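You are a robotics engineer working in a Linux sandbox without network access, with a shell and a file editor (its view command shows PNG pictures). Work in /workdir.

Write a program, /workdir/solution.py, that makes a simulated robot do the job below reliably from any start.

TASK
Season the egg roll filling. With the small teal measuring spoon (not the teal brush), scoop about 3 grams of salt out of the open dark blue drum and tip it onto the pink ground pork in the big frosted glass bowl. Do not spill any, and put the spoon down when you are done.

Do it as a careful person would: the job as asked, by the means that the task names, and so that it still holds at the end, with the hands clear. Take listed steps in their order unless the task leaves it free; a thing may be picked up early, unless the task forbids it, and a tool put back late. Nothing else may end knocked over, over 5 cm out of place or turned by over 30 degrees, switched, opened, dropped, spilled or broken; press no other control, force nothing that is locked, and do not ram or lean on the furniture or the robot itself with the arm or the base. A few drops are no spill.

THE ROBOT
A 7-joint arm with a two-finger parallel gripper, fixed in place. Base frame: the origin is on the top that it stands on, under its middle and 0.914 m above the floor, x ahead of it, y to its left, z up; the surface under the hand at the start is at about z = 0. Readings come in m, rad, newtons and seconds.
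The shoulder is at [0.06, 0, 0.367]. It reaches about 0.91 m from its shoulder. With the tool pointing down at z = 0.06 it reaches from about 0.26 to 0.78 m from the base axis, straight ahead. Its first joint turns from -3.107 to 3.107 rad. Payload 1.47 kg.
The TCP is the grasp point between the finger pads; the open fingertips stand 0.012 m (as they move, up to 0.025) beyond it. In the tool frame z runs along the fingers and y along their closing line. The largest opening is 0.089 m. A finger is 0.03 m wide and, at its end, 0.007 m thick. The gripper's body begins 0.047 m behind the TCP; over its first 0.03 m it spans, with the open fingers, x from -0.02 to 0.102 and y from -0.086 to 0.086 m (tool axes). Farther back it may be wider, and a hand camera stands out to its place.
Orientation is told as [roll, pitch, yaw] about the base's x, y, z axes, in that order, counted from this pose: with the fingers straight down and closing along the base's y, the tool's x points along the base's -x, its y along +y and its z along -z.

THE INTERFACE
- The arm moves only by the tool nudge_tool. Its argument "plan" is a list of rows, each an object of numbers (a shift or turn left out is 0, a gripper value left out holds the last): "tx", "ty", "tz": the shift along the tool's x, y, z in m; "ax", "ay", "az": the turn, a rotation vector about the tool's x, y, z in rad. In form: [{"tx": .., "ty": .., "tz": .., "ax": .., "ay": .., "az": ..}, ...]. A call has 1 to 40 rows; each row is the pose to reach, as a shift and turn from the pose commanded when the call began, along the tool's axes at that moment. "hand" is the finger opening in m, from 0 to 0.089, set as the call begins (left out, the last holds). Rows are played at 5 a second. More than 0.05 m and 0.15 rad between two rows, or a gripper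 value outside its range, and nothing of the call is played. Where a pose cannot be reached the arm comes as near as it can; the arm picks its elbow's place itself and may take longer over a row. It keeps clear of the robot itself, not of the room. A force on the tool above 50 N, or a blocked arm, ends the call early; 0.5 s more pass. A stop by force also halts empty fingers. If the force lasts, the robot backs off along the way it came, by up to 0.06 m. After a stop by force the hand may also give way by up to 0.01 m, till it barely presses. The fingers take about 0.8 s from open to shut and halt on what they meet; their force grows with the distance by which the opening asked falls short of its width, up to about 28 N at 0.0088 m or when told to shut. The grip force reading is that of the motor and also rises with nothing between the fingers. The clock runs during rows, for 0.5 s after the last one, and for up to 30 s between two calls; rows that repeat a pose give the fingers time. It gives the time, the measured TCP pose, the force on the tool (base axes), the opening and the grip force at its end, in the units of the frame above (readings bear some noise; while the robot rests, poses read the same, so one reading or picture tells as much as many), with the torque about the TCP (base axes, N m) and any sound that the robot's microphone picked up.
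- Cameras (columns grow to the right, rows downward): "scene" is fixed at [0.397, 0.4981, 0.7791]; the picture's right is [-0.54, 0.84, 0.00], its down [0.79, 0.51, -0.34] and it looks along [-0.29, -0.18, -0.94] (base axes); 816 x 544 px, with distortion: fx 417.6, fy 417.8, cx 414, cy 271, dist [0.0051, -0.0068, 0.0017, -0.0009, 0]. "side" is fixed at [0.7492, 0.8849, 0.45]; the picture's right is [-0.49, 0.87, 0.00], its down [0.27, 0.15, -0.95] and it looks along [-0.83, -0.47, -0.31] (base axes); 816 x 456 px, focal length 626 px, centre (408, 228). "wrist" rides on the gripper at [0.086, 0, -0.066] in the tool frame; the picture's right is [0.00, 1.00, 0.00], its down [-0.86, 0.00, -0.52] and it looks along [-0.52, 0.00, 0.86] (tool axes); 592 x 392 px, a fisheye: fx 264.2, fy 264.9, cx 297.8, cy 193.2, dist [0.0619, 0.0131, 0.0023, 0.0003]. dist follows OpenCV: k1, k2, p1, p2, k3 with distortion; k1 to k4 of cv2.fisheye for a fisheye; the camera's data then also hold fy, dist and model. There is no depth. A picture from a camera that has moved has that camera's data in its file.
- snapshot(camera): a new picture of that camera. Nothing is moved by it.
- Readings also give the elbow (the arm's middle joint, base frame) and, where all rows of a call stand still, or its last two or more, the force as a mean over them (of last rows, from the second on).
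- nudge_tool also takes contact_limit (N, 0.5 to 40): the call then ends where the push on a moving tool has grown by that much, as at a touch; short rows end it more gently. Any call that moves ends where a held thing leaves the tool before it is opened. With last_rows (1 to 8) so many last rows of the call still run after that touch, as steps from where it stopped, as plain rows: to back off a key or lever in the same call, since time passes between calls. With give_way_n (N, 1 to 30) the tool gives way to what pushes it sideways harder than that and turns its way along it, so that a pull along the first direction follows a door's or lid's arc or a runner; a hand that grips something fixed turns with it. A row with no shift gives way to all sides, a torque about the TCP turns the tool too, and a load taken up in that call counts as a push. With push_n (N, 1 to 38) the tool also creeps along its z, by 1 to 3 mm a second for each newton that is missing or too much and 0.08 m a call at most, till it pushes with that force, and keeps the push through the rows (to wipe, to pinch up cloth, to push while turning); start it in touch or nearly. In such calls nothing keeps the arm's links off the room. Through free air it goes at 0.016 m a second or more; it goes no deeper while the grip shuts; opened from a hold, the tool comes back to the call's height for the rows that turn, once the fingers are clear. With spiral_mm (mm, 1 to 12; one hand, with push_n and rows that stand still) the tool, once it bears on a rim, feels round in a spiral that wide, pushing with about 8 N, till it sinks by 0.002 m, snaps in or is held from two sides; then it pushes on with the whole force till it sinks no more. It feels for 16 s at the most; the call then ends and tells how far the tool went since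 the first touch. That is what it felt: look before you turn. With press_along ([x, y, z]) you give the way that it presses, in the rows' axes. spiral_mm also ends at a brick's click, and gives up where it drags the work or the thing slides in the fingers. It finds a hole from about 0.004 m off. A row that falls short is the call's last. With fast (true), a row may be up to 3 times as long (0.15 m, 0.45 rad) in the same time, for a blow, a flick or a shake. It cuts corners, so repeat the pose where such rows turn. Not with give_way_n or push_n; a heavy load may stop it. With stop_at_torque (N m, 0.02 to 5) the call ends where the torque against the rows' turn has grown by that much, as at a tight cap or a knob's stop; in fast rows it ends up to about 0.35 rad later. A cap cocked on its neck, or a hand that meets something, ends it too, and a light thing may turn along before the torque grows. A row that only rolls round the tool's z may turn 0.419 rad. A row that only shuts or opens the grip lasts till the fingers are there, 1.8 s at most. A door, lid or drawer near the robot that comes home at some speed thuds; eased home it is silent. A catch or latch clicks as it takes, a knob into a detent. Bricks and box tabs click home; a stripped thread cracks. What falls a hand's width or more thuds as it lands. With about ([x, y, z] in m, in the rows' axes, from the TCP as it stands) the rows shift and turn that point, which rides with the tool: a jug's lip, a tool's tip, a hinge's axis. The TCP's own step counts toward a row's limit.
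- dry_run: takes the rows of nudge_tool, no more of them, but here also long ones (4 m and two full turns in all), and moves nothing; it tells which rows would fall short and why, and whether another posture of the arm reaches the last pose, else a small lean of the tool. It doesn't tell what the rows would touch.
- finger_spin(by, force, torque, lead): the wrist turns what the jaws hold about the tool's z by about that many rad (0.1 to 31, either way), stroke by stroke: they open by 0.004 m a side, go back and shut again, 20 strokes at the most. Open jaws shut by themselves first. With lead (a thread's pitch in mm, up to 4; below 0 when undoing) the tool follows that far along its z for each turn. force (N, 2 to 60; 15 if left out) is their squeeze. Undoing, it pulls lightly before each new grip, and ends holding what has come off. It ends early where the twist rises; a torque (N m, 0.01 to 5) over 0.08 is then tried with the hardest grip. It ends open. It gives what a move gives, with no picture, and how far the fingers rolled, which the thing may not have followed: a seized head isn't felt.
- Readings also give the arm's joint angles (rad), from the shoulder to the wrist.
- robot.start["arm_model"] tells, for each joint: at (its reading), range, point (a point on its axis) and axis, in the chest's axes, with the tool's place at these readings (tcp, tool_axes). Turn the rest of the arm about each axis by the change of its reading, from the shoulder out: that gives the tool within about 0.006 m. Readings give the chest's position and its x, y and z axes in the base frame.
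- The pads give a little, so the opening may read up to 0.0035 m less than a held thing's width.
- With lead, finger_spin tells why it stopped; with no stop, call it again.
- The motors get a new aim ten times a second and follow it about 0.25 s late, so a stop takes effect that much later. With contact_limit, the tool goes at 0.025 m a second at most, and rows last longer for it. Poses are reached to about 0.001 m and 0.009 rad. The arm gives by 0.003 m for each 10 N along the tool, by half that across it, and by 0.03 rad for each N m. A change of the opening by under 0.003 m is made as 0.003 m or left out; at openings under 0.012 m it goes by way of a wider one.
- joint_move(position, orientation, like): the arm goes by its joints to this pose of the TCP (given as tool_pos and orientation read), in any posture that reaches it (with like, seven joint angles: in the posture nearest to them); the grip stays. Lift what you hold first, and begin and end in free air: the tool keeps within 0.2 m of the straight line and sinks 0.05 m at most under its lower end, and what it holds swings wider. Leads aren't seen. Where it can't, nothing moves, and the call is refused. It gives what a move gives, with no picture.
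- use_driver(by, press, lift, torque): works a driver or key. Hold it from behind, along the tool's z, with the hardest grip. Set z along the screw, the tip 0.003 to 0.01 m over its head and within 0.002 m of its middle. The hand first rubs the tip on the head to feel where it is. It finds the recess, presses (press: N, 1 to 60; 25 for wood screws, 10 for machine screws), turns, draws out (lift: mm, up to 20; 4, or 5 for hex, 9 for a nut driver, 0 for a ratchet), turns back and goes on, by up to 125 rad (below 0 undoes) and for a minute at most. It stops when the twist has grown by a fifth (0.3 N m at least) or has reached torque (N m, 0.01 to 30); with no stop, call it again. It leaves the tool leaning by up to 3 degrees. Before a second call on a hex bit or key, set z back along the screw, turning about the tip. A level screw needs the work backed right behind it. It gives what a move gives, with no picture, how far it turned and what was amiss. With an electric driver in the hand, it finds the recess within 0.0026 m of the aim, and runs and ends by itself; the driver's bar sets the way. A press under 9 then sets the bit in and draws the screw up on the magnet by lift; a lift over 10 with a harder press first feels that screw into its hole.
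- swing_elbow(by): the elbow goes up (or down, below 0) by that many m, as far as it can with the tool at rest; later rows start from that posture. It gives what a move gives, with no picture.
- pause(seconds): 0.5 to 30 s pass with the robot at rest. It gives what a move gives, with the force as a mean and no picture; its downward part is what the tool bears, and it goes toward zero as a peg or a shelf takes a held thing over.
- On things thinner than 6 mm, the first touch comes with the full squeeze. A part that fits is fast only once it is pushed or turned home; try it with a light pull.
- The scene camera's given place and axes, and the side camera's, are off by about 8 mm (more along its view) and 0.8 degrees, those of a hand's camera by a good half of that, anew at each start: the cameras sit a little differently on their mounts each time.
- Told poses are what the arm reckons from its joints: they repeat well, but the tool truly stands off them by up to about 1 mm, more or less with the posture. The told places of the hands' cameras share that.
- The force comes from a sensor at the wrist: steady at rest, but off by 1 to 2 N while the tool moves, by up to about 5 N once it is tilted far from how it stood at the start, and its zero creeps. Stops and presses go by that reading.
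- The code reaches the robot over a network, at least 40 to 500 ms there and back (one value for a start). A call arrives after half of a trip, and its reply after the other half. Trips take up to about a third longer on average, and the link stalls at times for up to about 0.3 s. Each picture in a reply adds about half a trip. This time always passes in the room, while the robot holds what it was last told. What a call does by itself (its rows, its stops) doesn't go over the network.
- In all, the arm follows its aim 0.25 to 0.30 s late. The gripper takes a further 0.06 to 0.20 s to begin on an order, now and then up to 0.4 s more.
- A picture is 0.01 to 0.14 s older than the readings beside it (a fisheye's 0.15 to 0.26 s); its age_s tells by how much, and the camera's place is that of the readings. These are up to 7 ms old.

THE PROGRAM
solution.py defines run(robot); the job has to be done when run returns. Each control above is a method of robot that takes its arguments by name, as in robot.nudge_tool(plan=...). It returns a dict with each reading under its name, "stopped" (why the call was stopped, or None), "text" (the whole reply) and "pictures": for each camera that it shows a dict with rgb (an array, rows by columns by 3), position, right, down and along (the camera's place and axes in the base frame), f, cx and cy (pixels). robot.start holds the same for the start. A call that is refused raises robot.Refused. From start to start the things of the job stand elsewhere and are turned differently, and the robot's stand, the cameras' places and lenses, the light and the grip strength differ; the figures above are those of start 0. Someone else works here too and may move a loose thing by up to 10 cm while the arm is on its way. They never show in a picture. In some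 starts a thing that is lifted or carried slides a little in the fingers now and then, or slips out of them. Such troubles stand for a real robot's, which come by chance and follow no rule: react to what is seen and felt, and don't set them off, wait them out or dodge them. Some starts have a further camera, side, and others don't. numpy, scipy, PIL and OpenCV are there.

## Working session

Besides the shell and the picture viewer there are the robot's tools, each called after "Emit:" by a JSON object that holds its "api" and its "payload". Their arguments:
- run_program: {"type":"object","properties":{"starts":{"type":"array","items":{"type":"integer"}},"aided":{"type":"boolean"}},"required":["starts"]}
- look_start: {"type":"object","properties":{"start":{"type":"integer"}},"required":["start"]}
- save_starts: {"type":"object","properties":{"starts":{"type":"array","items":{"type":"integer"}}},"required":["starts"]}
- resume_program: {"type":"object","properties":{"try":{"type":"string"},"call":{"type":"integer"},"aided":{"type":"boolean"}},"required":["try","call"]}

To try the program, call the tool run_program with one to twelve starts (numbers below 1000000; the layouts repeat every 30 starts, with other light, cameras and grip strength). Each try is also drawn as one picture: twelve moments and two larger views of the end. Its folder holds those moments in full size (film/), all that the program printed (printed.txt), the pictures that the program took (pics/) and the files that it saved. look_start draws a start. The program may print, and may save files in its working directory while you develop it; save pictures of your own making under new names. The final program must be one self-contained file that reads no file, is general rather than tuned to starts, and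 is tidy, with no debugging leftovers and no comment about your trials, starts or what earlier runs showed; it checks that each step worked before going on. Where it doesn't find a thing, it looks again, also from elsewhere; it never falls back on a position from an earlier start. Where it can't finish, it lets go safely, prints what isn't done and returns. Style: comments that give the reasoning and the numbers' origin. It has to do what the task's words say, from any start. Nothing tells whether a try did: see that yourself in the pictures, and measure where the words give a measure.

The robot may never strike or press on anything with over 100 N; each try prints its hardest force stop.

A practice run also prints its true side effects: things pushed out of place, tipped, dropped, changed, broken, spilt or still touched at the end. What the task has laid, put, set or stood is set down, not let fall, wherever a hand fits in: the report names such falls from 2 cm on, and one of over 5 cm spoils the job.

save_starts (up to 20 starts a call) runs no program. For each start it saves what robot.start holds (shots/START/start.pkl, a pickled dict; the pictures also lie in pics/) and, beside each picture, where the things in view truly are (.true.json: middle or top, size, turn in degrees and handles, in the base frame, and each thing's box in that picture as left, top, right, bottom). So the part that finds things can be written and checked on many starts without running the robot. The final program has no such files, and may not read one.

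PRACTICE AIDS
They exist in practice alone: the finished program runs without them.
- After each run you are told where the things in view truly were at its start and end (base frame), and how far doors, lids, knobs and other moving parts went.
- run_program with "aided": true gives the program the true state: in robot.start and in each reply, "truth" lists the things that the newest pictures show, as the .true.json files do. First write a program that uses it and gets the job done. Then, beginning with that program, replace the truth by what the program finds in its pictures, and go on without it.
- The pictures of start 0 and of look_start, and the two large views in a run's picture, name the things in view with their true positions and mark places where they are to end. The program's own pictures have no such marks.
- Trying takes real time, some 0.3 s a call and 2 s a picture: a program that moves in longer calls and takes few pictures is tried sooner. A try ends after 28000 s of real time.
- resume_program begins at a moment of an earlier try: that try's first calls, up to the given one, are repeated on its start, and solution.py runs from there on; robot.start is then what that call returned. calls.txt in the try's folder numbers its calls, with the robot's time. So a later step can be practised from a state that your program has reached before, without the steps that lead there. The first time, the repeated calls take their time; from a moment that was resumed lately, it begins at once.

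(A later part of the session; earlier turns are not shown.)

```bash
cd /workdir && cat src/b_geom.py src/c_arm.py src/d_cam.py src/e_hand.py
```

```text
class Trouble(Exception):
    """A step of the job failed in a way that trying again has not mended."""


# ------------------------------------------------------------------ geometry

class Pose:
    """A place p and axes R (as columns); a @ b is b given in the frame of a."""

    def __init__(self, p, R):
        self.p, self.R = np.asarray(p, float), np.asarray(R, float)

    def __matmul__(self, other):
        return Pose(self.p + self.R @ other.p, self.R @ other.R)

    def inv(self):
        return Pose(-self.R.T @ self.p, self.R.T)

    def apply(self, points):
        return np.asarray(points, float) @ self.R.T + self.p

    def shifted(self, by):
        return Pose(self.p + by, self.R)

    def at_height(self, z):
        return Pose([self.p[0], self.p[1], z], self.R)


def turn(vector):
    return Rotation.from_rotvec(vector).as_matrix()


def turn_vector(R):
    return Rotation.from_matrix(R).as_rotvec()


def heading(azimuth):
    return np.array([np.cos(azimuth), np.sin(azimuth), 0.0])


def azimuth_of(v):
    return np.arctan2(v[1], v[0])


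def wrap(angle):
    return (angle + np.pi) % (2 * np.pi) - np.pi


def level(xy, z):
    return np.array([xy[0], xy[1], z], float)


def apart(a, b):
    """Distance of two places as seen from above."""
    return float(np.hypot(a[0] - b[0], a[1] - b[1]))


def spoon_axes(azimuth, dip=0.0, roll=0.0):
    """x runs from the handle to the cup and dips below level; z is the way the cup opens."""
    return turn(UP * azimuth) @ turn([0, dip, 0]) @ turn([roll, 0, 0])


def tool_axes(azimuth, lean=0.0, roll=0.0):
    """Fingers down with the camera towards the azimuth; a lean points the fingers that way."""
    return turn(UP * azimuth) @ turn([roll, 0, 0]) @ turn([0, -lean, 0]) @ np.diag([1.0, -1, -1])


def fill_in(poses, step, turn_step):
    """The poses after the first, with as many between them as the two step sizes ask for."""
    dense = []
    for a, b in zip(poses, poses[1:]):
        swing = turn_vector(a.R.T @ b.R)
        n = max(1, int(np.ceil(max(np.linalg.norm(b.p - a.p) / step, np.linalg.norm(swing) / turn_step))))
        shares = np.arange(1, n + 1)[:, None] / n
        dense += map(Pose, a.p + shares * (b.p - a.p), a.R @ turn(shares * swing))
    return dense


def plane_grid(centre, half, cell, z):
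    """Points of a level square about the centre, indexed [x, y]."""
    steps = np.arange(-round(half / cell), round(half / cell) + 1) * cell
    x, y = np.meshgrid(centre[0] + steps, centre[1] + steps, indexing="ij")
    return np.stack([x, y, np.full_like(x, z)], -1)


# ------------------------------------------------------------------ the arm

TRAVEL = 0.41   # m: the bottle is 0.30 tall, and a move by the joints may sink by 0.05


class Kinematics:
    """The arm's own model, worked on many postures (rows of q) at once."""

    SPARE = 0.10   # rad kept from each joint's stop, as the arm picks its elbow a little otherwise
    STRAIGHT = 0.40   # rad: the elbow's reading at the arm's full stretch

    def __init__(self, start):
        model = start["arm_model"]
        chest = Pose(start["chest position"], np.array(start["chest axes"]).T)
        self.q0 = np.array(model["at"])
        self.low, self.high = np.array(model["range"]).T
        self.points = chest.apply(model["point"])
        axes = np.array(model["axis"]) @ chest.R.T
        self.axes = axes / np.linalg.norm(axes, axis=1, keepdims=True)
        self.tool = chest @ Pose(model["tcp"], np.array(model["tool_axes"]).T)
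        self.cross = np.array([np.cross(np.eye(3), a) for a in self.axes])
        self.shoulder = self.points[1]

    def forward(self, q):
        """Tool places, tool axes, and each joint's point and axis."""
        R, t = np.tile(np.eye(3), (len(q), 1, 1)), np.zeros((len(q), 3))
        points, axes = [], []
        for i, K in enumerate(self.cross):
            points.append(R @ self.points[i] + t)
            axes.append(R @ self.axes[i])
            angle = (q[:, i] - self.q0[i])[:, None, None]
            R = R @ (np.eye(3) + np.sin(angle) * K + (1 - np.cos(angle)) * (K @ K))
            t = points[-1] - R @ self.points[i]
        return R @ self.tool.p + t, R @ self.tool.R, np.stack(points, 1), np.stack(axes, 1)

    def solve(self, q, p, R, rounds, ease=0.0):
        """Damped least squares from q towards the poses (p, R): postures, and which got there.

        With ease, the spare joint is used to draw the arm to the middle of its ranges."""
        lever = 0.25   # m: makes a turn comparable with a shift
        middle, span = (self.high + self.low) / 2, (self.high - self.low) / 2
        for i in range(rounds + 1):
            at, axes_now, points, axes = self.forward(q)
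            error = np.hstack([p - at, lever * turn_vector(R @ axes_now.transpose(0, 2, 1))])
            size = np.linalg.norm(error, axis=1, keepdims=True)
            if i == rounds or (not ease and size.max() < 0.001):
                return q, size[:, 0] < 0.002
            error *= np.minimum(1, 0.08 / (size + 1e-9))
            J = np.concatenate([np.cross(axes, at[:, None] - points), lever * axes], 2)
            inverse = J @ np.linalg.inv(J.transpose(0, 2, 1) @ J + 1e-4 * np.eye(6))
            pull = -ease * (i < rounds - 3) * ((q - middle) / span) ** 3 * [1, 1, 6, 1, 1, 1, 1]
            error -= np.einsum("nji,nj->ni", J, pull)
            change = np.clip(np.einsum("nji,ni->nj", inverse, error) + pull, -0.4, 0.4)
            q = np.clip(q + change, self.low + self.SPARE, self.high - self.SPARE)

    def seeds(self, place):
        """Elbow-up postures facing the place, with the wrist wound in each of its ways."""
        facing = azimuth_of(place - self.shoulder)
        return np.array([[facing, 0.4, 0, 1.9, fore, 0.9, spin]
                         for fore in (-1.5, 0, 1.5) for spin in (-2.1, 0, 2.1)])

    def trace(self, q, paths):
        """Follows each path from its own posture. Gives the postures [step, path, joint] and how
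        freely each path is done: the least distance to a stop in rad, or -1 where it can't be."""
        paths = [fill_in(path, 0.04, 0.2) for path in paths]
        track, good = [q], np.ones(len(q), bool)
        for step in range(max(map(len, paths))):
            going = np.flatnonzero(good & [step < len(path) for path in paths])
            if not len(going):
                break
            poses = [paths[i][step] for i in going]
            new, there = self.solve(q[going], np.array([a.p for a in poses]), np.array([a.R for a in poses]), 8)
            good[going] = there & (np.abs(new - q[going]).max(1) < 0.9)
            q = q.copy()
            q[going] = new
            track.append(q)
        track = np.array(track)
        freedom = np.minimum(track - self.low, self.high - track)
        freedom[..., 3] = np.minimum(freedom[..., 3] + 0.15, track[..., 3] - self.STRAIGHT)
        return track, np.where(good, freedom[1:].min((0, 2), initial=9), -1.0)


class Arm:
    """Moves the tool through poses given in the base frame and keeps the latest readings."""

    FINGERS_DOWN = np.diag([-1.0, 1, -1])   # the tool's axes at orientation zero

    def __init__(self, robot):
        self.robot = robot
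        self.reading = robot.start
        self.model = Kinematics(robot.start)

    @property
    def pose(self):
        turned = Rotation.from_euler("xyz", self.reading["orientation"]).as_matrix()
        return Pose(self.reading["tool_pos"], turned @ self.FINGERS_DOWN)

    @property
    def joints(self):
        return np.array(self.reading["joint angles"])

    @property
    def gap(self):
        return self.reading["finger_gap"]

    def rows(self, poses):
        back = self.pose.inv()
        steps = [back @ pose for pose in poses]
        return [dict(zip(("tx", "ty", "tz", "ax", "ay", "az"), map(float, [*s.p, *turn_vector(s.R)])))
                for s in steps]

    def move(self, poses, step=0.04, turn_step=0.12, **options):
        """Goes through the poses, one step each 0.2 s. Gives why it was stopped, or None."""
        dense = fill_in([self.pose] + list(poses), step, turn_step)
        for first in range(0, len(dense), 40):
            if first and not self.is_at(dense[first - 1], 0.01):
                return "it fell short of its way"
            try:
                self.reading = self.robot.nudge_tool(plan=self.rows(dense[first:first + 40]), **options)
            except self.robot.Refused as refusal:
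                return str(refusal)
            if self.reading["stopped"]:
                return self.reading["stopped"]
        return None

    def is_at(self, pose, within=0.005):
        off = self.pose.inv() @ pose
        return np.linalg.norm(off.p) < within and np.linalg.norm(turn_vector(off.R)) < 8 * within

    def can_follow(self, poses):
        """The arm's own word on whether it gets through the poses from where it stands."""
        ways = (fill_in([self.pose] + list(poses), 0.04 * coarse, 0.13 * coarse) for coarse in (1, 2, 3, 5, 12))
        dense = next((way for way in ways if len(way) <= 40), None)
        if dense is None:
            return False
        try:
            answer = self.robot.dry_run(plan=self.rows(dense))
        except self.robot.Refused:
            return False
        return not answer.get("would fall short")

    def swing_to(self, pose, posture, splits=2):
        """Goes by the joints, high over the counter. Gives whether it got there.

        A flip of the wrist swings the tool too wide for one move, so it is made in halves."""
        turned = Rotation.from_matrix(pose.R @ self.FINGERS_DOWN.T).as_euler("xyz")
        try:
            self.reading = self.robot.joint_move(position=pose.p.tolist(), orientation=turned.tolist(),
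                                                 like=posture.tolist())
        except self.robot.Refused:
            halfway = (self.joints + posture) / 2
            (p,), (R,), _, _ = self.model.forward(halfway[None])
            between = Pose(p, R).at_height(max(p[2], TRAVEL + 0.05))
            return (splits > 0 and self.swing_to(between, halfway, splits - 1)
                    and self.swing_to(pose, posture, splits - 1))
        return self.is_at(pose, 0.01)

    def set_gap(self, gap):
        self.reading = self.robot.nudge_tool(plan=[{"tx": 0.0}] * 5, hand=gap)


# ------------------------------------------------------------------ pictures

class View:
    """A picture with its camera's model; mount corrects the told place of the camera."""

    def __init__(self, picture, mount=None):
        self.rgb = np.ascontiguousarray(picture["rgb"])
        u, _, vt = np.linalg.svd(np.column_stack([picture["right"], picture["down"], picture["along"]]))
        self.told = Pose(picture["position"], u @ vt)
        self.pose = self.told @ mount if mount else self.told
        self.focal = np.array([picture["f"], picture.get("fy", picture["f"])])
        self.middle = np.array([picture["cx"], picture["cy"]])
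        self.fisheye = picture.get("model") == "fisheye"
        self.k = np.array(picture.get("dist", np.zeros(5)), float)
        self.usable = np.ones(self.rgb.shape[:2], np.uint8)
        if self.fisheye:   # the corners beyond the lens's circle are black
            v, u = np.indices(self.usable.shape)
            self.usable[np.hypot(u - self.middle[0], v - self.middle[1]) > 1.08 * self.focal[0]] = 0

    def stretch(self, x):
        """The lens's radial factor at the squared angle (fisheye) or squared tangent x. The
        tangential terms of the fixed cameras are left out: these only tell where to look."""
        return np.polyval([*self.k[3::-1], 1] if self.fisheye else [self.k[4], self.k[1], self.k[0], 1], x)

    def pixels(self, points):
        local = (np.asarray(points, float) - self.pose.p) @ self.pose.R
        side = np.hypot(local[..., 0], local[..., 1]) + 1e-12
        out = np.arctan2(side, local[..., 2])
        out = out if self.fisheye else np.tan(np.minimum(out, 1.2))
        return local[..., :2] * (out * self.stretch(out ** 2) / side)[..., None] * self.focal + self.middle

    def rays(self, pixels):
        xy = (np.asarray(pixels, float) - self.middle) / self.focal
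        seen = np.hypot(xy[..., 0], xy[..., 1]) + 1e-12
        out = seen
        for _ in range(10):
            out = seen / self.stretch(out ** 2)
        out = out if self.fisheye else np.arctan(out)
        return np.concatenate([xy * (np.sin(out) / seen)[..., None], np.cos(out)[..., None]], -1) @ self.pose.R.T

    def on_plane(self, pixels, z):
        rays = self.rays(pixels)
        return self.pose.p + rays * ((z - self.pose.p[2]) / np.minimum(rays[..., 2:], -1e-3))

    def sample(self, points, image=None):
        """The picture (or an image made from it) at a 2-D array of points, and where that is valid."""
        uv = self.pixels(points).astype(np.float32)
        values = cv2.remap(self.rgb if image is None else image, uv, None, cv2.INTER_LINEAR)
        return values, cv2.remap(self.usable, uv, None, cv2.INTER_NEAREST) > 0

    def hide(self, solids, by=9):
        """Marks the outlines of convex solids (the hand, what it holds) as showing nothing."""
        hidden = np.zeros_like(self.usable)
        for points in solids:
            cv2.fillConvexPoly(hidden, cv2.convexHull(self.pixels(points).astype(np.int32)), 1)
        self.usable[cv2.dilate(hidden, np.ones((2 * by + 1,) * 2, np.uint8)) > 0] = 0

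    @property
    def grey(self):
        return cv2.cvtColor(self.rgb, cv2.COLOR_RGB2GRAY)


def counter_matches(views):
    """For each pair of views (i, j), the pixels in both that show the same spots of the counter.

    The views are laid flat on z = 0, where the counter's pattern can differ by a small shift only."""
    cell, half, search = 0.0015, 13, 10
    wide = half + search
    grid = plane_grid(np.mean([view.pose.p for view in views], 0), 0.55, cell, 0.0)
    flats, inner = [], []
    for view in views:
        flat, valid = view.sample(grid, view.grey)
        valid &= np.linalg.norm(grid - view.pose.p, axis=2) < 1.5 * view.pose.p[2]
        flats.append(flat)
        inner.append(ndimage.minimum_filter(valid, 2 * wide + 1, mode="constant")[::20, ::20])
    pairs = []
    for i, j in zip(*np.tril_indices(len(views), -1)):
        spots, shifts = [], []
        for x, y in np.argwhere(inner[i] & inner[j]) * 20:
            fit = cv2.matchTemplate(flats[j][x - wide:x + wide + 1, y - wide:y + wide + 1],
                                    flats[i][x - half:x + half + 1, y - half:y + half + 1], cv2.TM_CCOEFF_NORMED)
            u, v = np.unravel_index(fit.argmax(), fit.shape)
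            if fit[u, v] < 0.8 or not (0 < u < 2 * search and 0 < v < 2 * search):
                continue
            before, after = np.array([fit[u - 1, v], fit[u, v - 1]]), np.array([fit[u + 1, v], fit[u, v + 1]])
            bend = 2 * fit[u, v] - before - after
            if bend.min() > 0.04:   # a sharp peak, not a stretch of some edge
                spots.append(grid[x, y])
                shifts.append([*(np.array([u, v]) - search + (after - before) / (2 * bend)) * cell, 0])
        if spots:
            pairs.append((i, j, views[i].pixels(spots), views[j].pixels(np.add(spots, shifts))))
    return pairs


def align(views, mount, mount_free):
    """Corrects the views' poses till they agree on the counter, and gives the camera's mount.

    Each view may be off by the arm's 1 mm. With mount_free, a common part is fitted too: how
    the camera really sits on the hand, which is told to about 4 mm and 0.5 degrees only."""
    def ground(view, pixels):
        spots = view.on_plane(pixels, 0.0)
        reach = spots - view.pose.p
        slide = np.eye(3)[:2] - (reach[:, :2] / reach[:, 2:])[..., None] * UP
        swing = np.cross(np.eye(3), reach[:, None]).transpose(0, 2, 1)
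        return spots[:, :2], np.concatenate([slide @ view.pose.R, slide @ swing @ view.pose.R], 2)

    n = len(views)
    common = [0.005] * 3 + [0.01] * 3 if mount_free else [1e-6] * 6
    prior = 1 / np.array(([0.0007] * 3 + [0.002] * 3) * n + common) ** 2
    x = np.zeros((n + 1, 6))
    for scales in ((4, 3, 2, 1.5, 1), (1, 0.7, 0.5, 0.4, 0.4, 0.4)):   # mm; raised things drop out
        pairs = counter_matches(views)
        for scale in scales:
            H, g = np.diag(prior), prior * x.ravel()
            for i, j, in_i, in_j in pairs:
                (at_i, slope_i), (at_j, slope_j) = ground(views[i], in_i), ground(views[j], in_j)
                gap = at_i - at_j
                weight = 1 / (1 + (gap ** 2).sum(1) / (scale / 1000) ** 2) ** 2 / 0.001 ** 2
                J = np.concatenate([slope_i, -slope_j, slope_i - slope_j], 2)
                own = np.concatenate([np.arange(6) + 6 * k for k in (i, j, n)])
                H[np.ix_(own, own)] += np.einsum("n,nki,nkj->ij", weight, J, J)
                g[own] += np.einsum("n,nki,nk->i", weight, J, gap)
            x -= np.linalg.solve(H, g).reshape(-1, 6)
            for view, own in zip(views, x[:n] + x[n]):
                view.pose = view.told @ mount @ Pose(own[:3], turn(own[3:]))
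    return mount @ Pose(x[n, :3], turn(x[n, 3:]))


def stereo_points(a, b):
    """Points of the surfaces that two views show, matched on a common downward image plane."""
    size, focal = 640, 250.0   # px: 52 degrees to each side at about the fisheye's own sharpness
    base = b.pose.p - a.pose.p
    x = base / np.linalg.norm(base)
    y = np.cross(-UP, x) / np.linalg.norm(np.cross(UP, x))
    v, u = (np.indices((size, size)) - size / 2) / focal
    rays = u[..., None] * x + v[..., None] * y + np.cross(x, y)
    (left, valid), (right, valid_right) = (view.sample(view.pose.p + rays) for view in (a, b))
    spread = focal * np.linalg.norm(base)
    least, count = int(spread / a.pose.p[2]) - 5, 80   # from under the counter up to 0.3 m
    matcher = cv2.StereoSGBM_create(least, count, 5, P1=500, P2=3000, disp12MaxDiff=1, uniquenessRatio=8,
                                    speckleWindowSize=60, speckleRange=1, mode=cv2.STEREO_SGBM_MODE_HH)
    pad = ((0, 0), (least + count, 0), (0, 0))   # the matcher skips that many columns
    shift = matcher.compute(np.pad(left, pad), np.pad(right, pad))[:, least + count:] / 16
    rows, columns = np.indices(shift.shape)
    inner, inner_right = (ndimage.binary_erosion(m, iterations=4) for m in (valid, valid_right))
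    valid = inner & (shift > max(least, 1)) & inner_right[rows, np.clip(columns - shift, 0, size - 1).astype(int)]
    return a.pose.p + rays[valid] * (spread / shift[valid])[:, None]


# ------------------------------------------------------------------ shapes of hand and spoon

CAMERA = np.array([0.086, 0.0, -0.066])   # in the tool frame


def box(x, y, z, spacing=0.011):
    """Points on the faces of a box given by its three ranges."""
    sides = [np.linspace(lo, hi, max(2, int(np.ceil((hi - lo) / spacing)) + 1)) for lo, hi in (x, y, z)]
    points = np.stack(np.meshgrid(*sides, indexing="ij"), -1)
    face = np.ones(points.shape[:3], bool)
    face[1:-1, 1:-1, 1:-1] = False
    return points[face]


def fingertip(gap):
    """How far the fingertips stand beyond the TCP: 0.025 m shut, 0.012 m wide open, and by touch 1.3 mm more."""
    return 0.0263 - 0.013 * (gap / 0.089) ** 2


def pad_corner(gap, lean=1.0):
    """The spot of the pads, in the tool frame, that comes lowest when the hand leans that much."""
    return np.array([-0.013 * np.clip(lean / rad(15), -1, 1), 0, fingertip(gap)])


def finger_parts(gap):
    """Pad, knuckle and outer link of both fingers in the tool frame, as measured from the side."""
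    tip, half = fingertip(gap), gap / 2
    parts = [box((-0.015, 0.015), (half, half + 0.008), (tip - 0.015, tip), 0.008),
             box((-0.015, 0.015), (half, half + 0.019), (tip - 0.072, tip - 0.015)),
             box((-0.006, 0.006), (half + 0.019, 0.056 + 0.35 * gap), (tip - 0.095, tip - 0.055))]
    return parts + [part * [1, -1, 1] for part in parts]


def body_parts():
    """The rest of the hand in the tool frame: shell, rear box, camera, its bracket, and wrist."""
    around = np.array([heading(a) for a in np.arange(0, 2 * np.pi, np.pi / 10)])
    rounded = np.sign(around) * np.abs(around) ** 0.6
    shell = [rounded * [np.interp(z, (-0.157, -0.047), (0.039, 0.027)), 0.055, 0] + UP * z
             for z in np.linspace(-0.157, -0.047, 10)]
    wrist = [around * 0.043 + UP * z for z in np.arange(-0.27, -0.16, 0.015)]
    camera = box((-0.013, 0.013), (-0.016, 0.016), (-0.014, 0.014)) @ turn([0, rad(31), 0]) + [0.096, 0, -0.083]
    return [np.vstack(shell), box((-0.06, -0.03), (-0.02, 0.02), (-0.13, -0.087)), camera,
            np.linspace([0.04, 0, -0.13], [0.09, 0, -0.098], 6), np.vstack(wrist)]
```

```bash
cd /workdir && sed -n 1,143p src/f_spoon.py; cat src/g_room.py
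```

```text
# The spoon's frame: origin in the middle of the cup's rim, axes as in spoon_axes. The sizes are
# measured in close pictures; the handle's top lies in the plane of the rim.
CUP_RADIUS, CUP_DEPTH = 0.0155, 0.0145
REST_DIP = rad(-5)   # lying on the counter, it rests on the cup's bottom and the handle's end


def lying(cup, azimuth):
    """The pose of the spoon on the counter."""
    return Pose(level(cup, CUP_DEPTH), spoon_axes(azimuth, REST_DIP))


def is_raised(spoon):
    """Whether it lies on or in something taller than the cutting board, as it may after a fall."""
    return spoon.p[2] > 0.04


def handle_width(back):
    return np.interp(back, (0.015, 0.106), (0.0104, 0.0166))


def handle_outline():
    side = [[-back, handle_width(back) / 2, 0] for back in np.linspace(0.018, 0.102, 15)]
    end = [[-0.1062, 0, 0] + 0.0083 * heading(a) for a in rad(np.arange(90, 271, 20))]
    return np.vstack([side, end, np.multiply(side[::-1], [1, -1, 1])])


# Points round the spoon's edge in its own frame, in order; and fewer of them, with the cup's underside.
CUP_OUTLINE = np.array([CUP_RADIUS * heading(a) for a in rad(np.arange(-150, 151, 10))])
OUTLINE = np.vstack([CUP_OUTLINE, handle_outline()])
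SPOON_BODY = np.vstack([OUTLINE[::2], CUP_OUTLINE[::3] * 0.7 - UP * 0.009, [-UP * CUP_DEPTH]])


# ------------------------------------------------------------------ seeing the spoon

# How far the spoon may be off a guess, along and about its own axes (m, rad).
LYING = np.array([0.01, 0.01, 1e-5, 1e-4, 1e-4, 0.1])
LEVEL = np.array([0.01, 0.01, 0.01, 0.01, 0.03, 0.1])
FALLEN = np.array([0.01, 0.01, 0.02, 0.1, 0.3, 0.1])
HELD = np.array([0.01, 0.002, 0.0002, 0.03, 0.05, 0.03])   # it can only slide along its handle and droop


def teal(view):
    """How far red lies below green and blue, in grey levels and as a share of the brightness.

    The spoon has a share of about 0.7, or 0.3 through the glass; grey things have about 0."""
    r, g, b = cv2.GaussianBlur(view.rgb.astype(np.float32), (0, 0), 0.7).transpose(2, 0, 1)
    excess = np.minimum(g, b) - r
    return excess, excess / (np.maximum(g, b) + 12)


def teal_edge_distance(view):
    """Pixels from the edge of teal things, below zero inside. The edge lies at half the excess."""
    excess, share = teal(view)
    strong = np.where(share > 0.22, excess, 0)
    inside = (excess > 0.45 * cv2.dilate(strong, np.ones((5, 5)))) & (cv2.dilate(strong, np.ones((3, 3))) > 12)
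    inside = ndimage.binary_fill_holes(inside)
    signed = ndimage.distance_transform_edt(~inside) - ndimage.distance_transform_edt(inside)
    return ndimage.gaussian_filter(signed - 0.5 * np.sign(signed), 0.7)


def fit_spoon(views, guess, slack, pivot=None):
    """Moves the spoon's outline onto the teal edges in the views.

    slack is how far it may be off the guess, along and about its own axes; it turns about the
    pivot, or else about its cup. Gives the pose and, for each view, the share of the outline in
    sight that lies on an edge."""
    about = np.zeros(3) if pivot is None else guess.inv().apply(pivot)
    fields = [teal_edge_distance(view) for view in views]
    seen = [view.sample(guess.apply(OUTLINE)[None])[1][0] for view in views]

    def pose_at(x):
        R = turn(x[3:] * slack[3:])
        return guess @ Pose(about + R @ (x[:3] * slack[:3] - about), R)

    def misses(x):
        points = pose_at(x).apply(OUTLINE)
        return [ndimage.map_coordinates(field, view.pixels(points[ok]).T[::-1], order=1, mode="nearest")
                for view, field, ok in zip(views, fields, seen)]

    def cost(x, scale):
        miss = np.concatenate(misses(x))
        return np.concatenate([miss / np.hypot(1, miss / scale), x])   # hidden stretches stop pulling

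    x = np.zeros(6)
    for scale in (12, 4, 1.2):   # px
        x = least_squares(cost, x, args=(scale,), max_nfev=30).x
    return pose_at(x), np.array([(np.abs(m) < 1.3).sum() / max(len(m), 0.6 * len(OUTLINE)) for m in misses(x)])


def spoon_shapes(view, z):
    """Poses at the height z where the view shows a teal patch of about the spoon's shape."""
    cell, half = 0.002, 0.075
    excess, share = teal(view)
    grid = plane_grid(view.pose.p, 0.7, cell, z)
    flat, valid = view.sample(grid, np.where(share > 0.18, excess, 0).astype(np.float32))
    flat *= valid
    patches, count = ndimage.label(flat > 25)
    found = []
    for index in range(1, count + 1):
        spots, weights = grid[patches == index], flat[patches == index]
        if not 0.0007 < len(spots) * cell ** 2 < 0.005:   # m2; the spoon covers 0.002
            continue
        middle = spots.mean(0)
        long_way = azimuth_of(np.linalg.svd(spots - middle, full_matrices=False)[2][0])
        near = view.sample(plane_grid(middle, half + 0.04, cell, z), excess)[0].clip(0, np.median(weights))
        best = (0, None)
        for azimuth in np.add.outer([0, np.pi], rad(np.arange(-6, 7, 3))).ravel() + long_way:
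            shape = np.zeros((2 * round(half / cell) + 1,) * 2, np.uint8)
            edge = ((OUTLINE + [0.05, 0, 0]) @ spoon_axes(azimuth).T)[:, 1::-1] / cell + len(shape) // 2
            cv2.fillPoly(shape, [np.rint(edge * 16).astype(np.int32)], 255, cv2.LINE_AA, 4)
            fit = cv2.matchTemplate(near, shape.astype(np.float32), cv2.TM_CCOEFF_NORMED)
            shift = (np.array(np.unravel_index(fit.argmax(), fit.shape)) - len(fit) // 2) * cell
            if fit.max() > best[0]:
                cup = level(middle[:2] + shift, z) + 0.05 * heading(azimuth)
                best = (fit.max(), Pose(cup, spoon_axes(azimuth, REST_DIP)))
        if best[0] > 0.55:
            found.append(best)
    return found


def find_spoon(views, vessel=None):
    """The pose of the spoon that at least two of the views agree on, or None.

    It is looked for on the counter and the board; or, given a vessel's place, fallen into that.
    The brush is teal too, but has another outline and leans in its cup."""
    z, slack, least = (0.01, LEVEL, 0.75) if vessel is None else (FOOD_TOP, FALLEN, 0.85)
    tried, best = [], (0, None)
    for _, guess in sorted((guess for view in views for guess in spoon_shapes(view, z)), key=lambda pair: -pair[0]):
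        if any(apart(guess.p, other.p) < 0.015 for other in tried) or len(tried) > 5:
            continue
        tried.append(guess)
        pose, shares = fit_spoon(views, guess, slack)
        clear = [view for view, share in zip(views, shares) if share > least]
        likely = not is_raised(pose) if vessel is None else is_raised(pose) and apart(pose.p, vessel) < BOWL_RADIUS
        if likely and len(clear) >= 2 and np.sort(shares)[-2:].sum() > best[0]:
            flat = pose.p[2] < CUP_DEPTH + 0.01   # on the counter, whose height is known better than it is seen
            pose = lying(pose.p, azimuth_of(pose.R[:, 0])) if flat else pose
            best = (np.sort(shares)[-2:].sum(), fit_spoon(clear, pose, LYING if flat else slack)[0])
    return best[1]




# ------------------------------------------------------------------ the counter and what is on it

# Sizes of the two vessels, measured in stereo pictures; both rims are level circles.
DRUM_RADIUS, DRUM_TOP = 0.045, 0.128
BOWL_RADIUS, BOWL_TOP = 0.168, 0.141
FOOD_RADIUS, FOOD_TOP = 0.125, 0.115


def rim_near(views, guess, radius, z, half):
    """The middle of the level circle near the guess that the views' edges follow best, and how well.

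    Each edge votes with its direction alone, so the faint rim of the glass counts like any other.
    At the rim's height only the rim falls in the same place in all views."""
    cell = radius / 45 if radius < 0.1 else 0.0015
    grid = plane_grid(guess, half + radius + 4 * cell, cell, z)
    votes, count = np.zeros(grid.shape[:2], complex), np.zeros(grid.shape[:2])
    for view in views:
        flat, valid = view.sample(grid, view.grey)
        light = np.log(flat + 10.0)
        slope = sum(ndimage.gaussian_filter(light, 1.0, order) * unit for order, unit in (((1, 0), 1), ((0, 1), 1j)))
        valid = ndimage.binary_erosion(valid, iterations=3, border_value=1)
        votes += valid * slope ** 2 / (np.abs(slope) ** 2 + 0.02 ** 2)
        count += valid
    votes /= np.maximum(count, 1)
    ring = plane_grid([0, 0], radius + 4 * cell, cell, 0) @ [1, 1j, 0]
    weight = np.exp(-0.5 * ((np.abs(ring) - radius) / (1.2 * cell)) ** 2)
    fit = fftconvolve(votes, weight * np.exp(-2j * np.angle(ring)) / weight.sum(), "valid").real
    peak = np.unravel_index(fit.argmax(), fit.shape)
    return level(np.add(guess[:2], (np.array(peak) - len(fit) // 2) * cell), 0.0), fit.max()


class Room:
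    """Heights over the counter, from stereo pairs, and how far any point is from what stands there."""

    CELL = 0.005
    FLAT = 0.007   # m: the stereo heights of the bare counter stay under this

    def __init__(self, stations, centre):
        self.views = [view for station in stations for view in station]
        self.grid = plane_grid(centre, 1.25, self.CELL, 0.0)
        pairs = [pair for station in stations for pair in zip(station, station[1:] + station)]
        self.eyes, self.clouds = [a.pose.p for a, _ in pairs], [stereo_points(a, b) for a, b in pairs]
        self.heights = self.tops(self.clouds)
        self.floor = self.tops([cloud[cloud[:, 2] < 0.035] for cloud in self.clouds])   # under overhangs too

    def index(self, points):
        return (np.asarray(points)[..., :2] - self.grid[0, 0, :2]) / self.CELL

    def cells(self, points):
        return tuple(np.clip(np.rint(self.index(points)).astype(int), 0, len(self.grid) - 1).T)

    def ceilings(self):
        """How high each spot can be at most, as lines of sight of two clouds have passed over it."""
        levels = np.arange(0.02, 0.37, 0.02)
        passes = np.zeros(levels.shape + self.heights.shape, np.uint8)
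        for eye, cloud in zip(self.eyes, self.clouds):
            for layer, z in zip(passes, levels):
                rays = cloud[cloud[:, 2] < z - 0.015] - eye
                layer[self.cells(eye + rays * (z - eye[2]) / rays[:, 2:])] += 1
        passes[-1] = 2
        return ndimage.grey_opening(levels[(passes >= 2).argmax(0)], 5) - 0.03   # tall things are 25 mm wide

    def tops(self, clouds):
        """The height that two clouds, and a third of all that saw the spot, reach; -1 where unseen."""
        layers = np.full((len(clouds),) + self.grid.shape[:2], -1, np.float32)
        for layer, points in zip(layers, clouds):
            np.maximum.at(layer, self.cells(points), points[:, 2])
        rank = np.maximum(1, (layers > -1).sum(0) // 3)
        tops = np.take_along_axis(-np.sort(-layers, 0), rank[None], 0)[0]
        usual = ndimage.median_filter(tops, 3)
        return np.where((usual < tops) | (tops == -1), usual, tops)   # lone spikes are mismatches

    def distances(self, place):
        return np.linalg.norm(self.grid[..., :2] - place[:2], axis=2)

    def on_plate(self, margin=0.0):
        """The spots under the robot's plate, which is 0.28 by 0.35 m."""
        return (np.abs(self.grid[..., :2] - [0, 0.045]) - margin < [0.152, 0.187]).all(2)

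    def share(self, inner, outer, low, high):
        """For each spot, the share of a ring about it that has heights between low and high."""
        ring = np.linalg.norm(plane_grid([0, 0], outer, self.CELL, 0), axis=2)
        ring = (ring >= inner) & (ring <= outer)
        return fftconvolve((self.heights > low) & (self.heights < high), ring / ring.sum(), "same")

    def peaks(self, score, least, margin):
        """The places of the best scores, at least 0.1 m apart and that margin off the robot's own plate."""
        places, score = [], np.where(self.on_plate(margin), 0, score)
        while score.max() > least and len(places) < 5:
            places.append(self.grid[np.unravel_index(score.argmax(), score.shape)])
            score = np.where(self.distances(places[-1]) < 0.1, 0, score)
        return places

    def nearest_views(self, place, count=6):
        return sorted(self.views, key=lambda view: apart(view.pose.p, place))[:count]

    def bowl_guesses(self):
        """Places with a wide heap of food just under the height of the bowl's rim."""
        heap = self.share(0, FOOD_RADIUS - 0.01, 0.09, 0.15)
        return self.peaks(heap - self.share(0, BOWL_RADIUS, 0.16, 1), 0.3, 0.1)

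    def drum_guesses(self):
        """Places with a small raised floor, the salt, that stand clear of other tall things."""
        return self.peaks(self.share(0, 0.035, 0.05, 0.135) - self.share(0.06, 0.08, 0.05, 1), 0.4, 0.01)

    def vessel(self, guesses, radius, top):
        """The guess, refined, at which a rim of that size is. True rims fit by 0.5 to 0.8, others by under 0.3."""
        fits = [rim_near(self.nearest_views(guess), guess, radius, top, 0.02 + radius / 4) for guess in guesses]
        return max(((fit, place) for place, fit in fits if fit > 0.4), key=lambda pair: pair[0], default=(0, None))[1]

    def salt_level(self, drum):
        """The height of the grains' tops, which stand a third of a grain over the middle of their surface."""
        points = np.vstack(self.clouds)
        return np.median(points[np.linalg.norm(points[:, :2] - drum[:2], axis=1) < 0.03, 2]) + 0.002

    def take_out(self, spoon):
        """Clears the spoon from the map, down to what lies round it."""
        covered = np.zeros(self.heights.shape, np.uint8)
        cv2.fillPoly(covered, [np.rint(self.index(spoon.apply(OUTLINE))[:, ::-1]).astype(np.int32)], 1)
        near = ndimage.distance_transform_edt(covered == 0) * self.CELL < 0.012
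        for heights in (self.heights, self.floor):
            heights[near & (heights < spoon.p[2] + 0.008)] = max(spoon.p[2] - CUP_DEPTH - 0.004, 0)

    def carry_over(self, old, new, radius):
        """Follows a vessel that someone has moved."""
        spots = np.argwhere(self.distances(old) < radius + 0.012)
        tops = self.heights[tuple(spots.T)]
        self.heights[tuple(spots.T)] = 0.02
        moved = tuple((spots + np.rint((new - old)[:2] / self.CELL).astype(int)).T)
        self.heights[moved] = np.maximum(self.heights[moved], tops)

    def settle(self, bowl, drum, spoon):
        """Works out the distance to the nearest thing, and to the edge of the bare counter.

        Stereo sees the glass badly, and the hand may have to reach under its rim. So the bowl
        goes in as a solid of its own, by its outline as seen from the side. To get a fallen spoon
        out, it is hollow instead, down to 25 mm deep in the loose food."""
        heights = self.heights.copy()
        # Where a lid is plain white, stereo may find the wall under its edge instead, which leaves a notch.
        lids = (heights > 0.14).astype(np.uint8)
        for outline in cv2.findContours(lids, cv2.RETR_EXTERNAL, cv2.CHAIN_APPROX_SIMPLE)[0]:
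            cv2.fillConvexPoly(lids, cv2.convexHull(outline), 1)
        heights[(lids > 0) & (heights > 0.03) & (heights < 0.14)] = 0.15
        # What was not seen, and the top of what is tall, counts as high as it could be.
        unsure = (heights == -1) | (heights > 0.1)
        heights[unsure] = np.maximum(heights, np.maximum(self.ceilings(), self.FLAT))[unsure]
        filled = FOOD_TOP - 0.025 if is_raised(spoon) else BOWL_TOP + 0.005
        for place, radius, top in ((np.zeros(2), 0.2, 0.12), (bowl, FOOD_RADIUS, filled)):   # the robot, the food
            heights[(self.distances(place) < radius) & (heights > top)] = top
        under_rim = (self.distances(bowl) >= FOOD_RADIUS) & (self.distances(bowl) < BOWL_RADIUS + 0.015)
        heights[under_rim] = np.where(self.floor > -1, self.floor, 0.017)[under_rim]
        heights[self.distances(drum) < DRUM_RADIUS + self.CELL / 2] = DRUM_TOP
        self.bare = ndimage.distance_transform_edt(np.abs(heights) < self.FLAT - 0.002) * self.CELL

        self.corner = np.maximum(np.rint(self.index((bowl + drum + spoon.p) / 3)).astype(int) - 125, 0)
        part = tuple(slice(first, first + 250) for first in self.corner)
        z = np.arange(0, 0.36, self.CELL)
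        wall = np.interp(z, (0.016, 0.04, 0.07, 0.1, BOWL_TOP), (0.07, 0.1, 0.125, 0.146, BOWL_RADIUS))
        solid = heights[part][..., None] > np.maximum(z - self.CELL / 2, self.FLAT)
        # The robot's plate stands out from its round foot 0.07 m over the counter.
        plate = self.on_plate() & (heights < 0.125)
        solid[(plate & (self.distances(np.zeros(2)) > 0.135))[part]] &= z > 0.065
        outside = self.distances(bowl)[part][..., None] - wall
        solid |= (outside < 0.005) & (z < np.where(outside < -0.008, filled, BOWL_TOP + 0.005))
        inside = ndimage.distance_transform_edt(solid) - solid
        self.field = ((ndimage.distance_transform_edt(~solid) - inside) * self.CELL).astype(np.float32)

    def clearance(self, points):
        """Distance of each point from all that stands on the counter; the counter itself aside."""
        where = np.concatenate([self.index(points) - self.corner, points[..., 2:] / self.CELL], -1)
        inside = ndimage.map_coordinates(self.field, np.moveaxis(where, -1, 0), order=1, mode="nearest")
        return np.maximum(inside, points[..., 2] - 0.36)

    def bare_round(self, points):
        """How far the bare counter reaches round each point."""
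        return ndimage.map_coordinates(self.bare, np.moveaxis(self.index(points), -1, 0), order=0)


def pork_spot(views, bowl):
    """The middle of the pork, or None.

    Colour casts and glare can make the pork white, so it is told from its neighbours: on the
    scale from green (scallion) to purple (onion) it lies between them, and it is the one wide,
    even patch there."""
    cell = 0.002
    grid = plane_grid(bowl, BOWL_RADIUS, cell, FOOD_TOP)
    food = np.linalg.norm(grid[..., :2] - bowl[:2], axis=2) < FOOD_RADIUS - 0.005
    total, count = np.zeros(food.shape), np.zeros(food.shape)
    for view in views:
        flat, valid = view.sample(grid)
        valid &= food
        if valid.sum() > 0.7 * food.sum():
            r, g, b = cv2.GaussianBlur(flat.astype(np.float32), (0, 0), 2).transpose(2, 0, 1)
            purple = (b - g + 0.2 * (r - g)) / (r + g + b + 30)
            low, middle, high = np.percentile(purple[valid], (15, 50, 85))
            total += valid * (purple - middle) / (high - low + 1e-6)
            count += valid
    if not count.any():
        return None
    purple = total / np.maximum(count, 1)
    disc = np.linalg.norm(plane_grid([0, 0], 0.05, cell, 0), axis=2) <= 0.05   # the pork is 0.11 m wide
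    even = max((fftconvolve((count > 0) * np.maximum(1 - np.abs(purple - tone) / 0.6, 0), disc / disc.sum(), "same")
                for tone in np.percentile(purple[count > 0], (25, 35, 45, 55))), key=np.max)
    return grid[even > even.max() - 0.02].mean(0) if even.max() > 0.6 else None
```

```bash
cd /workdir && cat src/h_plan.py
```

```text
# ------------------------------------------------------------------ planning

HELD_GAP = 0.016
SPARE_GAP = 0.011   # 5 mm on each side of the spoon: a wider opening needs more room for its fingers
PEEP_GAP = 0.045   # open enough for the camera to see the spoon between the fingers
TIPPED = rad(138)   # the grains cling: most leave at 110 degrees, the last at 135
SCOOP_DIPS = ((rad(55), 0.0), (rad(38), 0.3))   # with their costs; the flatter one reaches farther
SKIMMING, DEEPEST = 0.0022, 0.015   # depths at which the cup begins to fill, and the fingers near the drum's rim

Task = namedtuple("Task", "poses cost note")   # poses of the tool, the first one in free air
Plan = namedtuple("Plan", "merit lead task posture end")   # lead: the way to the task, None for a swing
Grasp = namedtuple("Grasp", "back azimuth lean roll")   # back from the cup; azimuth from the spoon's


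def tool_azimuth(pose):
    return azimuth_of(pose.R[:, 1]) + np.pi / 2


def grasp_gap(grasp):
    return SPARE_GAP + (handle_width(grasp.back) if grasp.back else 2 * CUP_RADIUS)


def grasp_pose(spoon, grasp):
    """The tool with the lowest corner of its pads beside the grasped spot, on what bears the spoon."""
    R = tool_axes(azimuth_of(spoon.R[:, 0]) + grasp.azimuth, grasp.lean, grasp.roll)
    gap = grasp_gap(grasp)
    corner = R @ pad_corner(gap, grasp.lean)
    lowest = (np.vstack(finger_parts(gap)) @ R[2]).min()
    spot = spoon.apply([-grasp.back, 0, 0])
    ground = spot[2] - 0.012 if is_raised(spoon) else spoon.apply(SPOON_BODY)[:, 2].min()
    return Pose(level(spot - corner, ground - lowest), R)


def scoop_path(drum, salt, azimuth, dip, depth):
    """Poses of the spoon for a stroke across the drum with the cup's middle that deep in the salt.

    It goes in steeply, as the handle has to pass the near rim, moves towards the far wall and
    levels out while it rises. A nod then sheds grains that perch on the lip and would fall off on
    the way, and a tilt back rolls the rest to the middle. It begins and ends level over the drum."""
    first, last, slope = (np.interp(dip, rad([38, 55]), pair)
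                          for pair in ((0.013, -0.003), (0.024, 0.016), rad([35, 42])))
    stroke = [(first - 0.008, salt + 0.018, dip), (first, salt - depth + 0.004, dip), (last, salt - depth, slope),
              (last + 0.002, salt + 0.002, rad(33)), (0.02, salt + 0.017, rad(22)), (0.016, DRUM_TOP, rad(14))]
    nod = [(0.006, DRUM_TOP + 0.002, rad(38)), (0.005, DRUM_TOP + 0.008, rad(38)), (0.005, DRUM_TOP + 0.02, 0)]
    tilt_back = [(0.0, DRUM_TOP + 0.04, rad(-20)), (0.0, DRUM_TOP + 0.045, rad(-20))]
    rest = [(0.0, DRUM_TOP + 0.035, 0)]
    keys = rest + stroke + nod + tilt_back + rest
    return [Pose(level(drum + ahead * heading(azimuth), z), spoon_axes(azimuth, down)) for ahead, z, down in keys]


class Planner:
    """Finds ways for the tool that are clear of the room and that the arm can follow."""

    def __init__(self, model, room, daring=0.0):
        self.model, self.room, self.daring = model, room, daring
        self.body = np.vstack(body_parts())
        self.fingers = cache(lambda gap: np.vstack(finger_parts(HELD_GAP)[2::3] if gap is None else finger_parts(gap)))

    def room_left(self, poses, gap, hold=None):
        """What is left between the hand and the room on this way, beyond a margin that is 2 mm
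        for fingers and spoon, which have to come close to things, and 6 mm for the rest.

        With no gap, the fingers' ends are left out: they go into the drum, which is solid in the map."""
        poses = poses[:1] + fill_in(poses, 0.015, 0.1)
        p, R = np.array([pose.p for pose in poses]), np.array([pose.R.T for pose in poses])
        near = np.vstack([self.fingers(gap), hold.apply(SPOON_BODY)]) if hold else self.fingers(gap)
        near, body = near @ R + p[:, None], self.body @ R + p[:, None]
        if body[..., 2].min() < 0.01:
            return -1.0
        return self.daring + min(self.room.clearance(near).min() - 0.002, self.room.clearance(body).min() - 0.006)

    def forearm_clear(self, track):
        """For each path of a track, whether forearm and wrist stay off the room. The housings of
        their joints stand out from the line through them by up to 0.06 m."""
        joints = self.model.forward(track.reshape(-1, 7))[2]
        line = np.concatenate([np.linspace(joints[:, 3], joints[:, 5], 6), [(2 * joints[:, 5] + joints[:, 6]) / 3]])
        return (self.room.clearance(line) > 0.07).all(0).reshape(track.shape[:2]).all(0)

    def transits(self, a, b, gap, hold):
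        """Ways from a to b, turning either way round, each at the lowest height that is clear."""
        shoulder = self.model.shoulder
        short = wrap(tool_azimuth(b) - tool_azimuth(a))
        rest = turn_vector(a.R.T @ turn(-UP * short) @ b.R)
        bearing = azimuth_of(a.p - shoulder)
        sweep = wrap(azimuth_of(b.p - shoulder) - bearing)
        ways = []
        for swing in (short, short - np.copysign(2 * np.pi, short)):
            if abs(swing) > rad(300):
                continue
            shares = np.linspace(0, 1, 2 + int(max(abs(swing), 3 * abs(sweep)) / 0.7))
            radii = np.linspace(apart(a.p, shoulder), apart(b.p, shoulder), len(shares))
            across = [Pose(shoulder + radius * heading(bearing + share * sweep),
                           turn(UP * swing * share) @ a.R @ turn(rest * share))
                      for share, radius in zip(shares, radii)]
            for z in np.arange(max(a.p[2], b.p[2]), TRAVEL + 0.06, 0.03):
                way = [pose.at_height(z) for pose in across]
                if self.room_left(way, gap, hold) > 0.022:
                    ways.append(way)
                    break
        return ways

    def rank(self, leads, tasks, starts):
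        """Plans for those of the ways that can be followed from their postures, the best first."""
        if not tasks:
            return []
        track, freedom = self.model.trace(np.array(starts), [(lead or []) + task.poses
                                                             for lead, task in zip(leads, tasks)])
        travel = np.abs(np.diff(track, axis=0)).max(2).sum(0)
        usable = (freedom > 0.05) & self.forearm_clear(track)
        flipped = track[-1, :, 5] < -0.7   # a wrist bent backwards has little range left for the work
        merit = np.minimum(freedom, 0.45) - 0.02 * travel - 0.2 * flipped
        plans = [Plan(merit[i] - tasks[i].cost, leads[i], tasks[i], starts[i], track[-1, i])
                 for i in np.flatnonzero(usable)]
        return sorted(plans, key=lambda plan: -plan.merit)

    def by_transit(self, tasks, pose, posture, gap, hold):
        """Plans that carry the tool from the pose to a task on a path of our own."""
        pairs = [([pose] + way, task) for task in tasks for way in self.transits(pose, task.poses[0], gap, hold)]
        return self.rank([lead for lead, _ in pairs], [task for _, task in pairs], [posture] * len(pairs))

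    def by_swing(self, tasks):
        """Plans that begin high above a task, in whichever posture suits it."""
        if not tasks:
            return []
        tasks = [task._replace(poses=[task.poses[0].at_height(max(TRAVEL, task.poses[0].p[2]))] + task.poses)
                 for task in tasks]
        seeds = np.array([self.model.seeds(task.poses[0].p) for task in tasks])
        owner = np.repeat(np.arange(len(tasks)), seeds.shape[1])
        q, there = self.model.solve(seeds.reshape(-1, 7), np.array([tasks[i].poses[0].p for i in owner]),
                                    np.array([tasks[i].poses[0].R for i in owner]), 30, ease=0.3)
        kept = np.flatnonzero(there & (np.abs(q[:, 2]) < 1.2) & (q[:, 1] > -1.2))   # elbow up
        kept = kept[np.argsort(np.abs(q[kept, 2]))]   # of like postures, keep the most upright
        kept = kept[np.unique(np.column_stack([owner, np.rint(q[:, 4:] / 1.5)])[kept], axis=0, return_index=True)[1]]
        return self.rank([None] * len(kept), [tasks[i] for i in owner[kept]], q[kept])

    def approaches(self, pose, gap, hold, cost, note):
        """Tasks that come down on a pose at the counter: from straight above, or at a slant from
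        the side. Their last 25 mm are straight down."""
        if self.room_left([pose, pose.shifted(0.025 * UP)], gap, hold) < 0:
            return []
        tasks = []
        for aside in (0.0, 0.06, 0.12):
            for way in rad(np.arange(0, 360 if aside else 1, 45)):
                entry = pose.shifted(0.13 * UP + aside * heading(way))
                poses = [entry, pose.shifted(0.025 * UP), pose]
                left = self.room_left(poses, gap, hold)
                if left > 0 and self.room_left([entry.at_height(TRAVEL), entry], PEEP_GAP, hold) > 0.005:
                    tasks.append(Task(poses, cost + aside + 25 * max(0.012 - left, 0), note))
            if tasks and apart(pose.p, self.model.shoulder) > 0.3:   # nearer, the arm may need a slant
                break
        return sorted(tasks, key=lambda task: task.cost)[:8]

    def grasps(self, spoon, choices):
        """Tasks that take the lying spoon by one of the choices, which are pairs of grasp and cost."""
        tasks = []
        for grasp, cost in choices:
            pose = grasp_pose(spoon, grasp)
            hold = None if is_raised(spoon) else pose.inv() @ spoon   # the map can't part it from what it lies on
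            tasks += self.approaches(pose, grasp_gap(grasp), hold, cost, grasp)
        return sorted(tasks, key=lambda task: task.cost)[:120]

    def grasp_room(self, spoon, choices):
        """The most room that one of the grasps has round the lying spoon."""
        return max(self.room_left([grasp_pose(spoon, grasp)], grasp_gap(grasp)) for grasp, _ in choices)

    def slides(self, spoon, choices):
        """Tasks that draw the spoon, by a corner of the shut fingers pressed into its cup, to where
        one of the grasps has room. The cup is round, so the hand may lean any way that is free."""
        goals = []
        for length, way in product((0.03, 0.05, 0.075, 0.1), rad(np.arange(0, 360, 22.5))):
            path = fill_in([spoon, spoon.shifted(length * heading(way))], 0.01, 1)
            swept = np.array([pose.apply(SPOON_BODY) for pose in path])
            left = self.grasp_room(path[-1], choices) if self.room.clearance(swept).min() > 0.003 else -1
            if left > 0.004:
                rough = self.room.bare_round(np.array([pose.p for pose in path])).min() < 0.01
                goals.append((2 * length + 20 * max(0.02 - left, 0) + 0.3 * rough, path[-1]))
        tasks = []
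        for azimuth, lean, roll in product(rad(np.arange(0, 360, 10)), rad([55, 42, 30, -35]), rad([0, -15, 15])):
            R = tool_axes(azimuth, lean, roll)
            pose = Pose(spoon.p - 0.009 * UP - R @ pad_corner(0.0, lean), R)
            for task in self.approaches(pose, 0.0, None, 0.4 * abs(roll), None)[:2]:
                for cost, goal in sorted(goals, key=lambda pair: pair[0])[:8]:
                    after = [pose.shifted(goal.p - spoon.p + z * UP) for z in (0, 0.13)]
                    if self.room_left([pose] + after, 0.0) > 0:
                        tasks.append(Task(task.poses + after, task.cost + cost, goal))
        return sorted(tasks, key=lambda task: task.cost)[:120]

    def resting_places(self, near, azimuth):
        """Poses for the spoon with 2 cm of bare counter all round, with a cost; the nearest first."""
        spots = plane_grid(near, 0.4, 0.025, CUP_DEPTH).reshape(-1, 3)
        places = []
        for swing in rad(np.arange(-180, 180, 30)):
            R = spoon_axes(azimuth + swing, REST_DIP)
            cups = spots + 0.05 * heading(azimuth + swing)
            free = self.room.bare_round(cups[:, None] + OUTLINE[::4] @ R.T).min(1) >= 0.02
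            places += [(2 * apart(spot, near) + 0.06 * abs(swing), Pose(cup, R))
                       for spot, cup in zip(spots[free], cups[free])]
        return sorted(places, key=lambda place: place[0])

    def landing(self, hold):
        """Poses of the tool that lay the held spoon down, as seen from its lying pose.

        Where it has turned in the fingers, one end has to touch first, or the hand would meet the
        counter before it. Held upside down, it comes down steeply on its cup, with the camera under
        the hand, and turns in the fingers as they lower its handle."""
        upside_down = hold.R[2, 2] > 0
        for dip in rad([55, 60, 65, 70, 75] if upside_down else [-5, 0, -10, 5, -15]):
            spoon = Pose(np.zeros(3), spoon_axes(0, dip))
            spoon = spoon.at_height(-spoon.apply(SPOON_BODY)[:, 2].min())
            if (spoon @ hold.inv()).apply(self.body)[:, 2].min() > 0.011:
                break
        poses, corner = [spoon @ hold.inv()], pad_corner(HELD_GAP)
        if upside_down:
            swing = turn_vector(tool_axes(np.pi, rad(-35)) @ poses[0].R.T)
            for share in np.linspace(0.2, 1, 5):
                lowered = Pose(spoon.p, spoon_axes(0, dip + share * (rad(5) - dip)))
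                R = turn(share * swing) @ poses[0].R
                poses.append(Pose((lowered @ hold.inv()).apply(corner) - R @ corner, R))
        return [lying(np.zeros(2), 0).inv() @ pose for pose in poses]

    def scoops(self, drum, salt, hold, furrows=()):
        """Tasks that scoop at the greatest depth, one for each azimuth and dip that is clear.
        Those along one of the furrows, which are azimuths too, cost more."""
        tasks = []
        for azimuth, (dip, cost) in product(rad(np.arange(0, 360, 15)), SCOOP_DIPS):
            poses = [spoon @ hold.inv() for spoon in scoop_path(drum, salt, azimuth, dip, DEEPEST)]
            if self.room_left(poses, None) > 0.006:
                worn = sum(abs(wrap(azimuth - furrow)) < rad(50) for furrow in furrows)
                tasks.append(Task(poses, cost + 0.5 * worn, (azimuth, dip)))
        return tasks

    def tips(self, target, highest, hold):
        """Tasks that turn the level spoon over about its cup, which stays above the target.

        The turn ends with the camera under the hand, as the fingers then needn't point upwards.
        The cup rises only as the camera comes down, and by then most of the grains have left."""
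        tasks = []
        azimuths = azimuth_of(target - self.model.shoulder) + rad(np.arange(0, 360, 40))   # the first reaches farthest
        for azimuth, swing in product(azimuths, rad([-130, -90, -50, -15, 15, 50, 90, 130, 180])):
            ends = [Pose(target, spoon_axes(azimuth)), Pose(target, spoon_axes(azimuth + swing + np.pi, TIPPED))]
            poses, rise, early = [], 0.0, 0.0
            for spoon in ends[:1] + fill_in(ends, 1, 0.2):
                pose = spoon @ hold.inv()
                while (target[2] + rise <= highest
                       and self.room_left(poses[-1:] + [pose.shifted(rise * UP)], HELD_GAP, hold) < 0.012):
                    rise += 0.01
                poses.append(pose.shifted(rise * UP))
                early = rise if spoon.R[2, 2] > np.cos(rad(118)) else early
            if target[2] + rise <= highest:
                tasks.append(Task(poses, 5 * early + 1.5 * rise, None))
        return tasks
```

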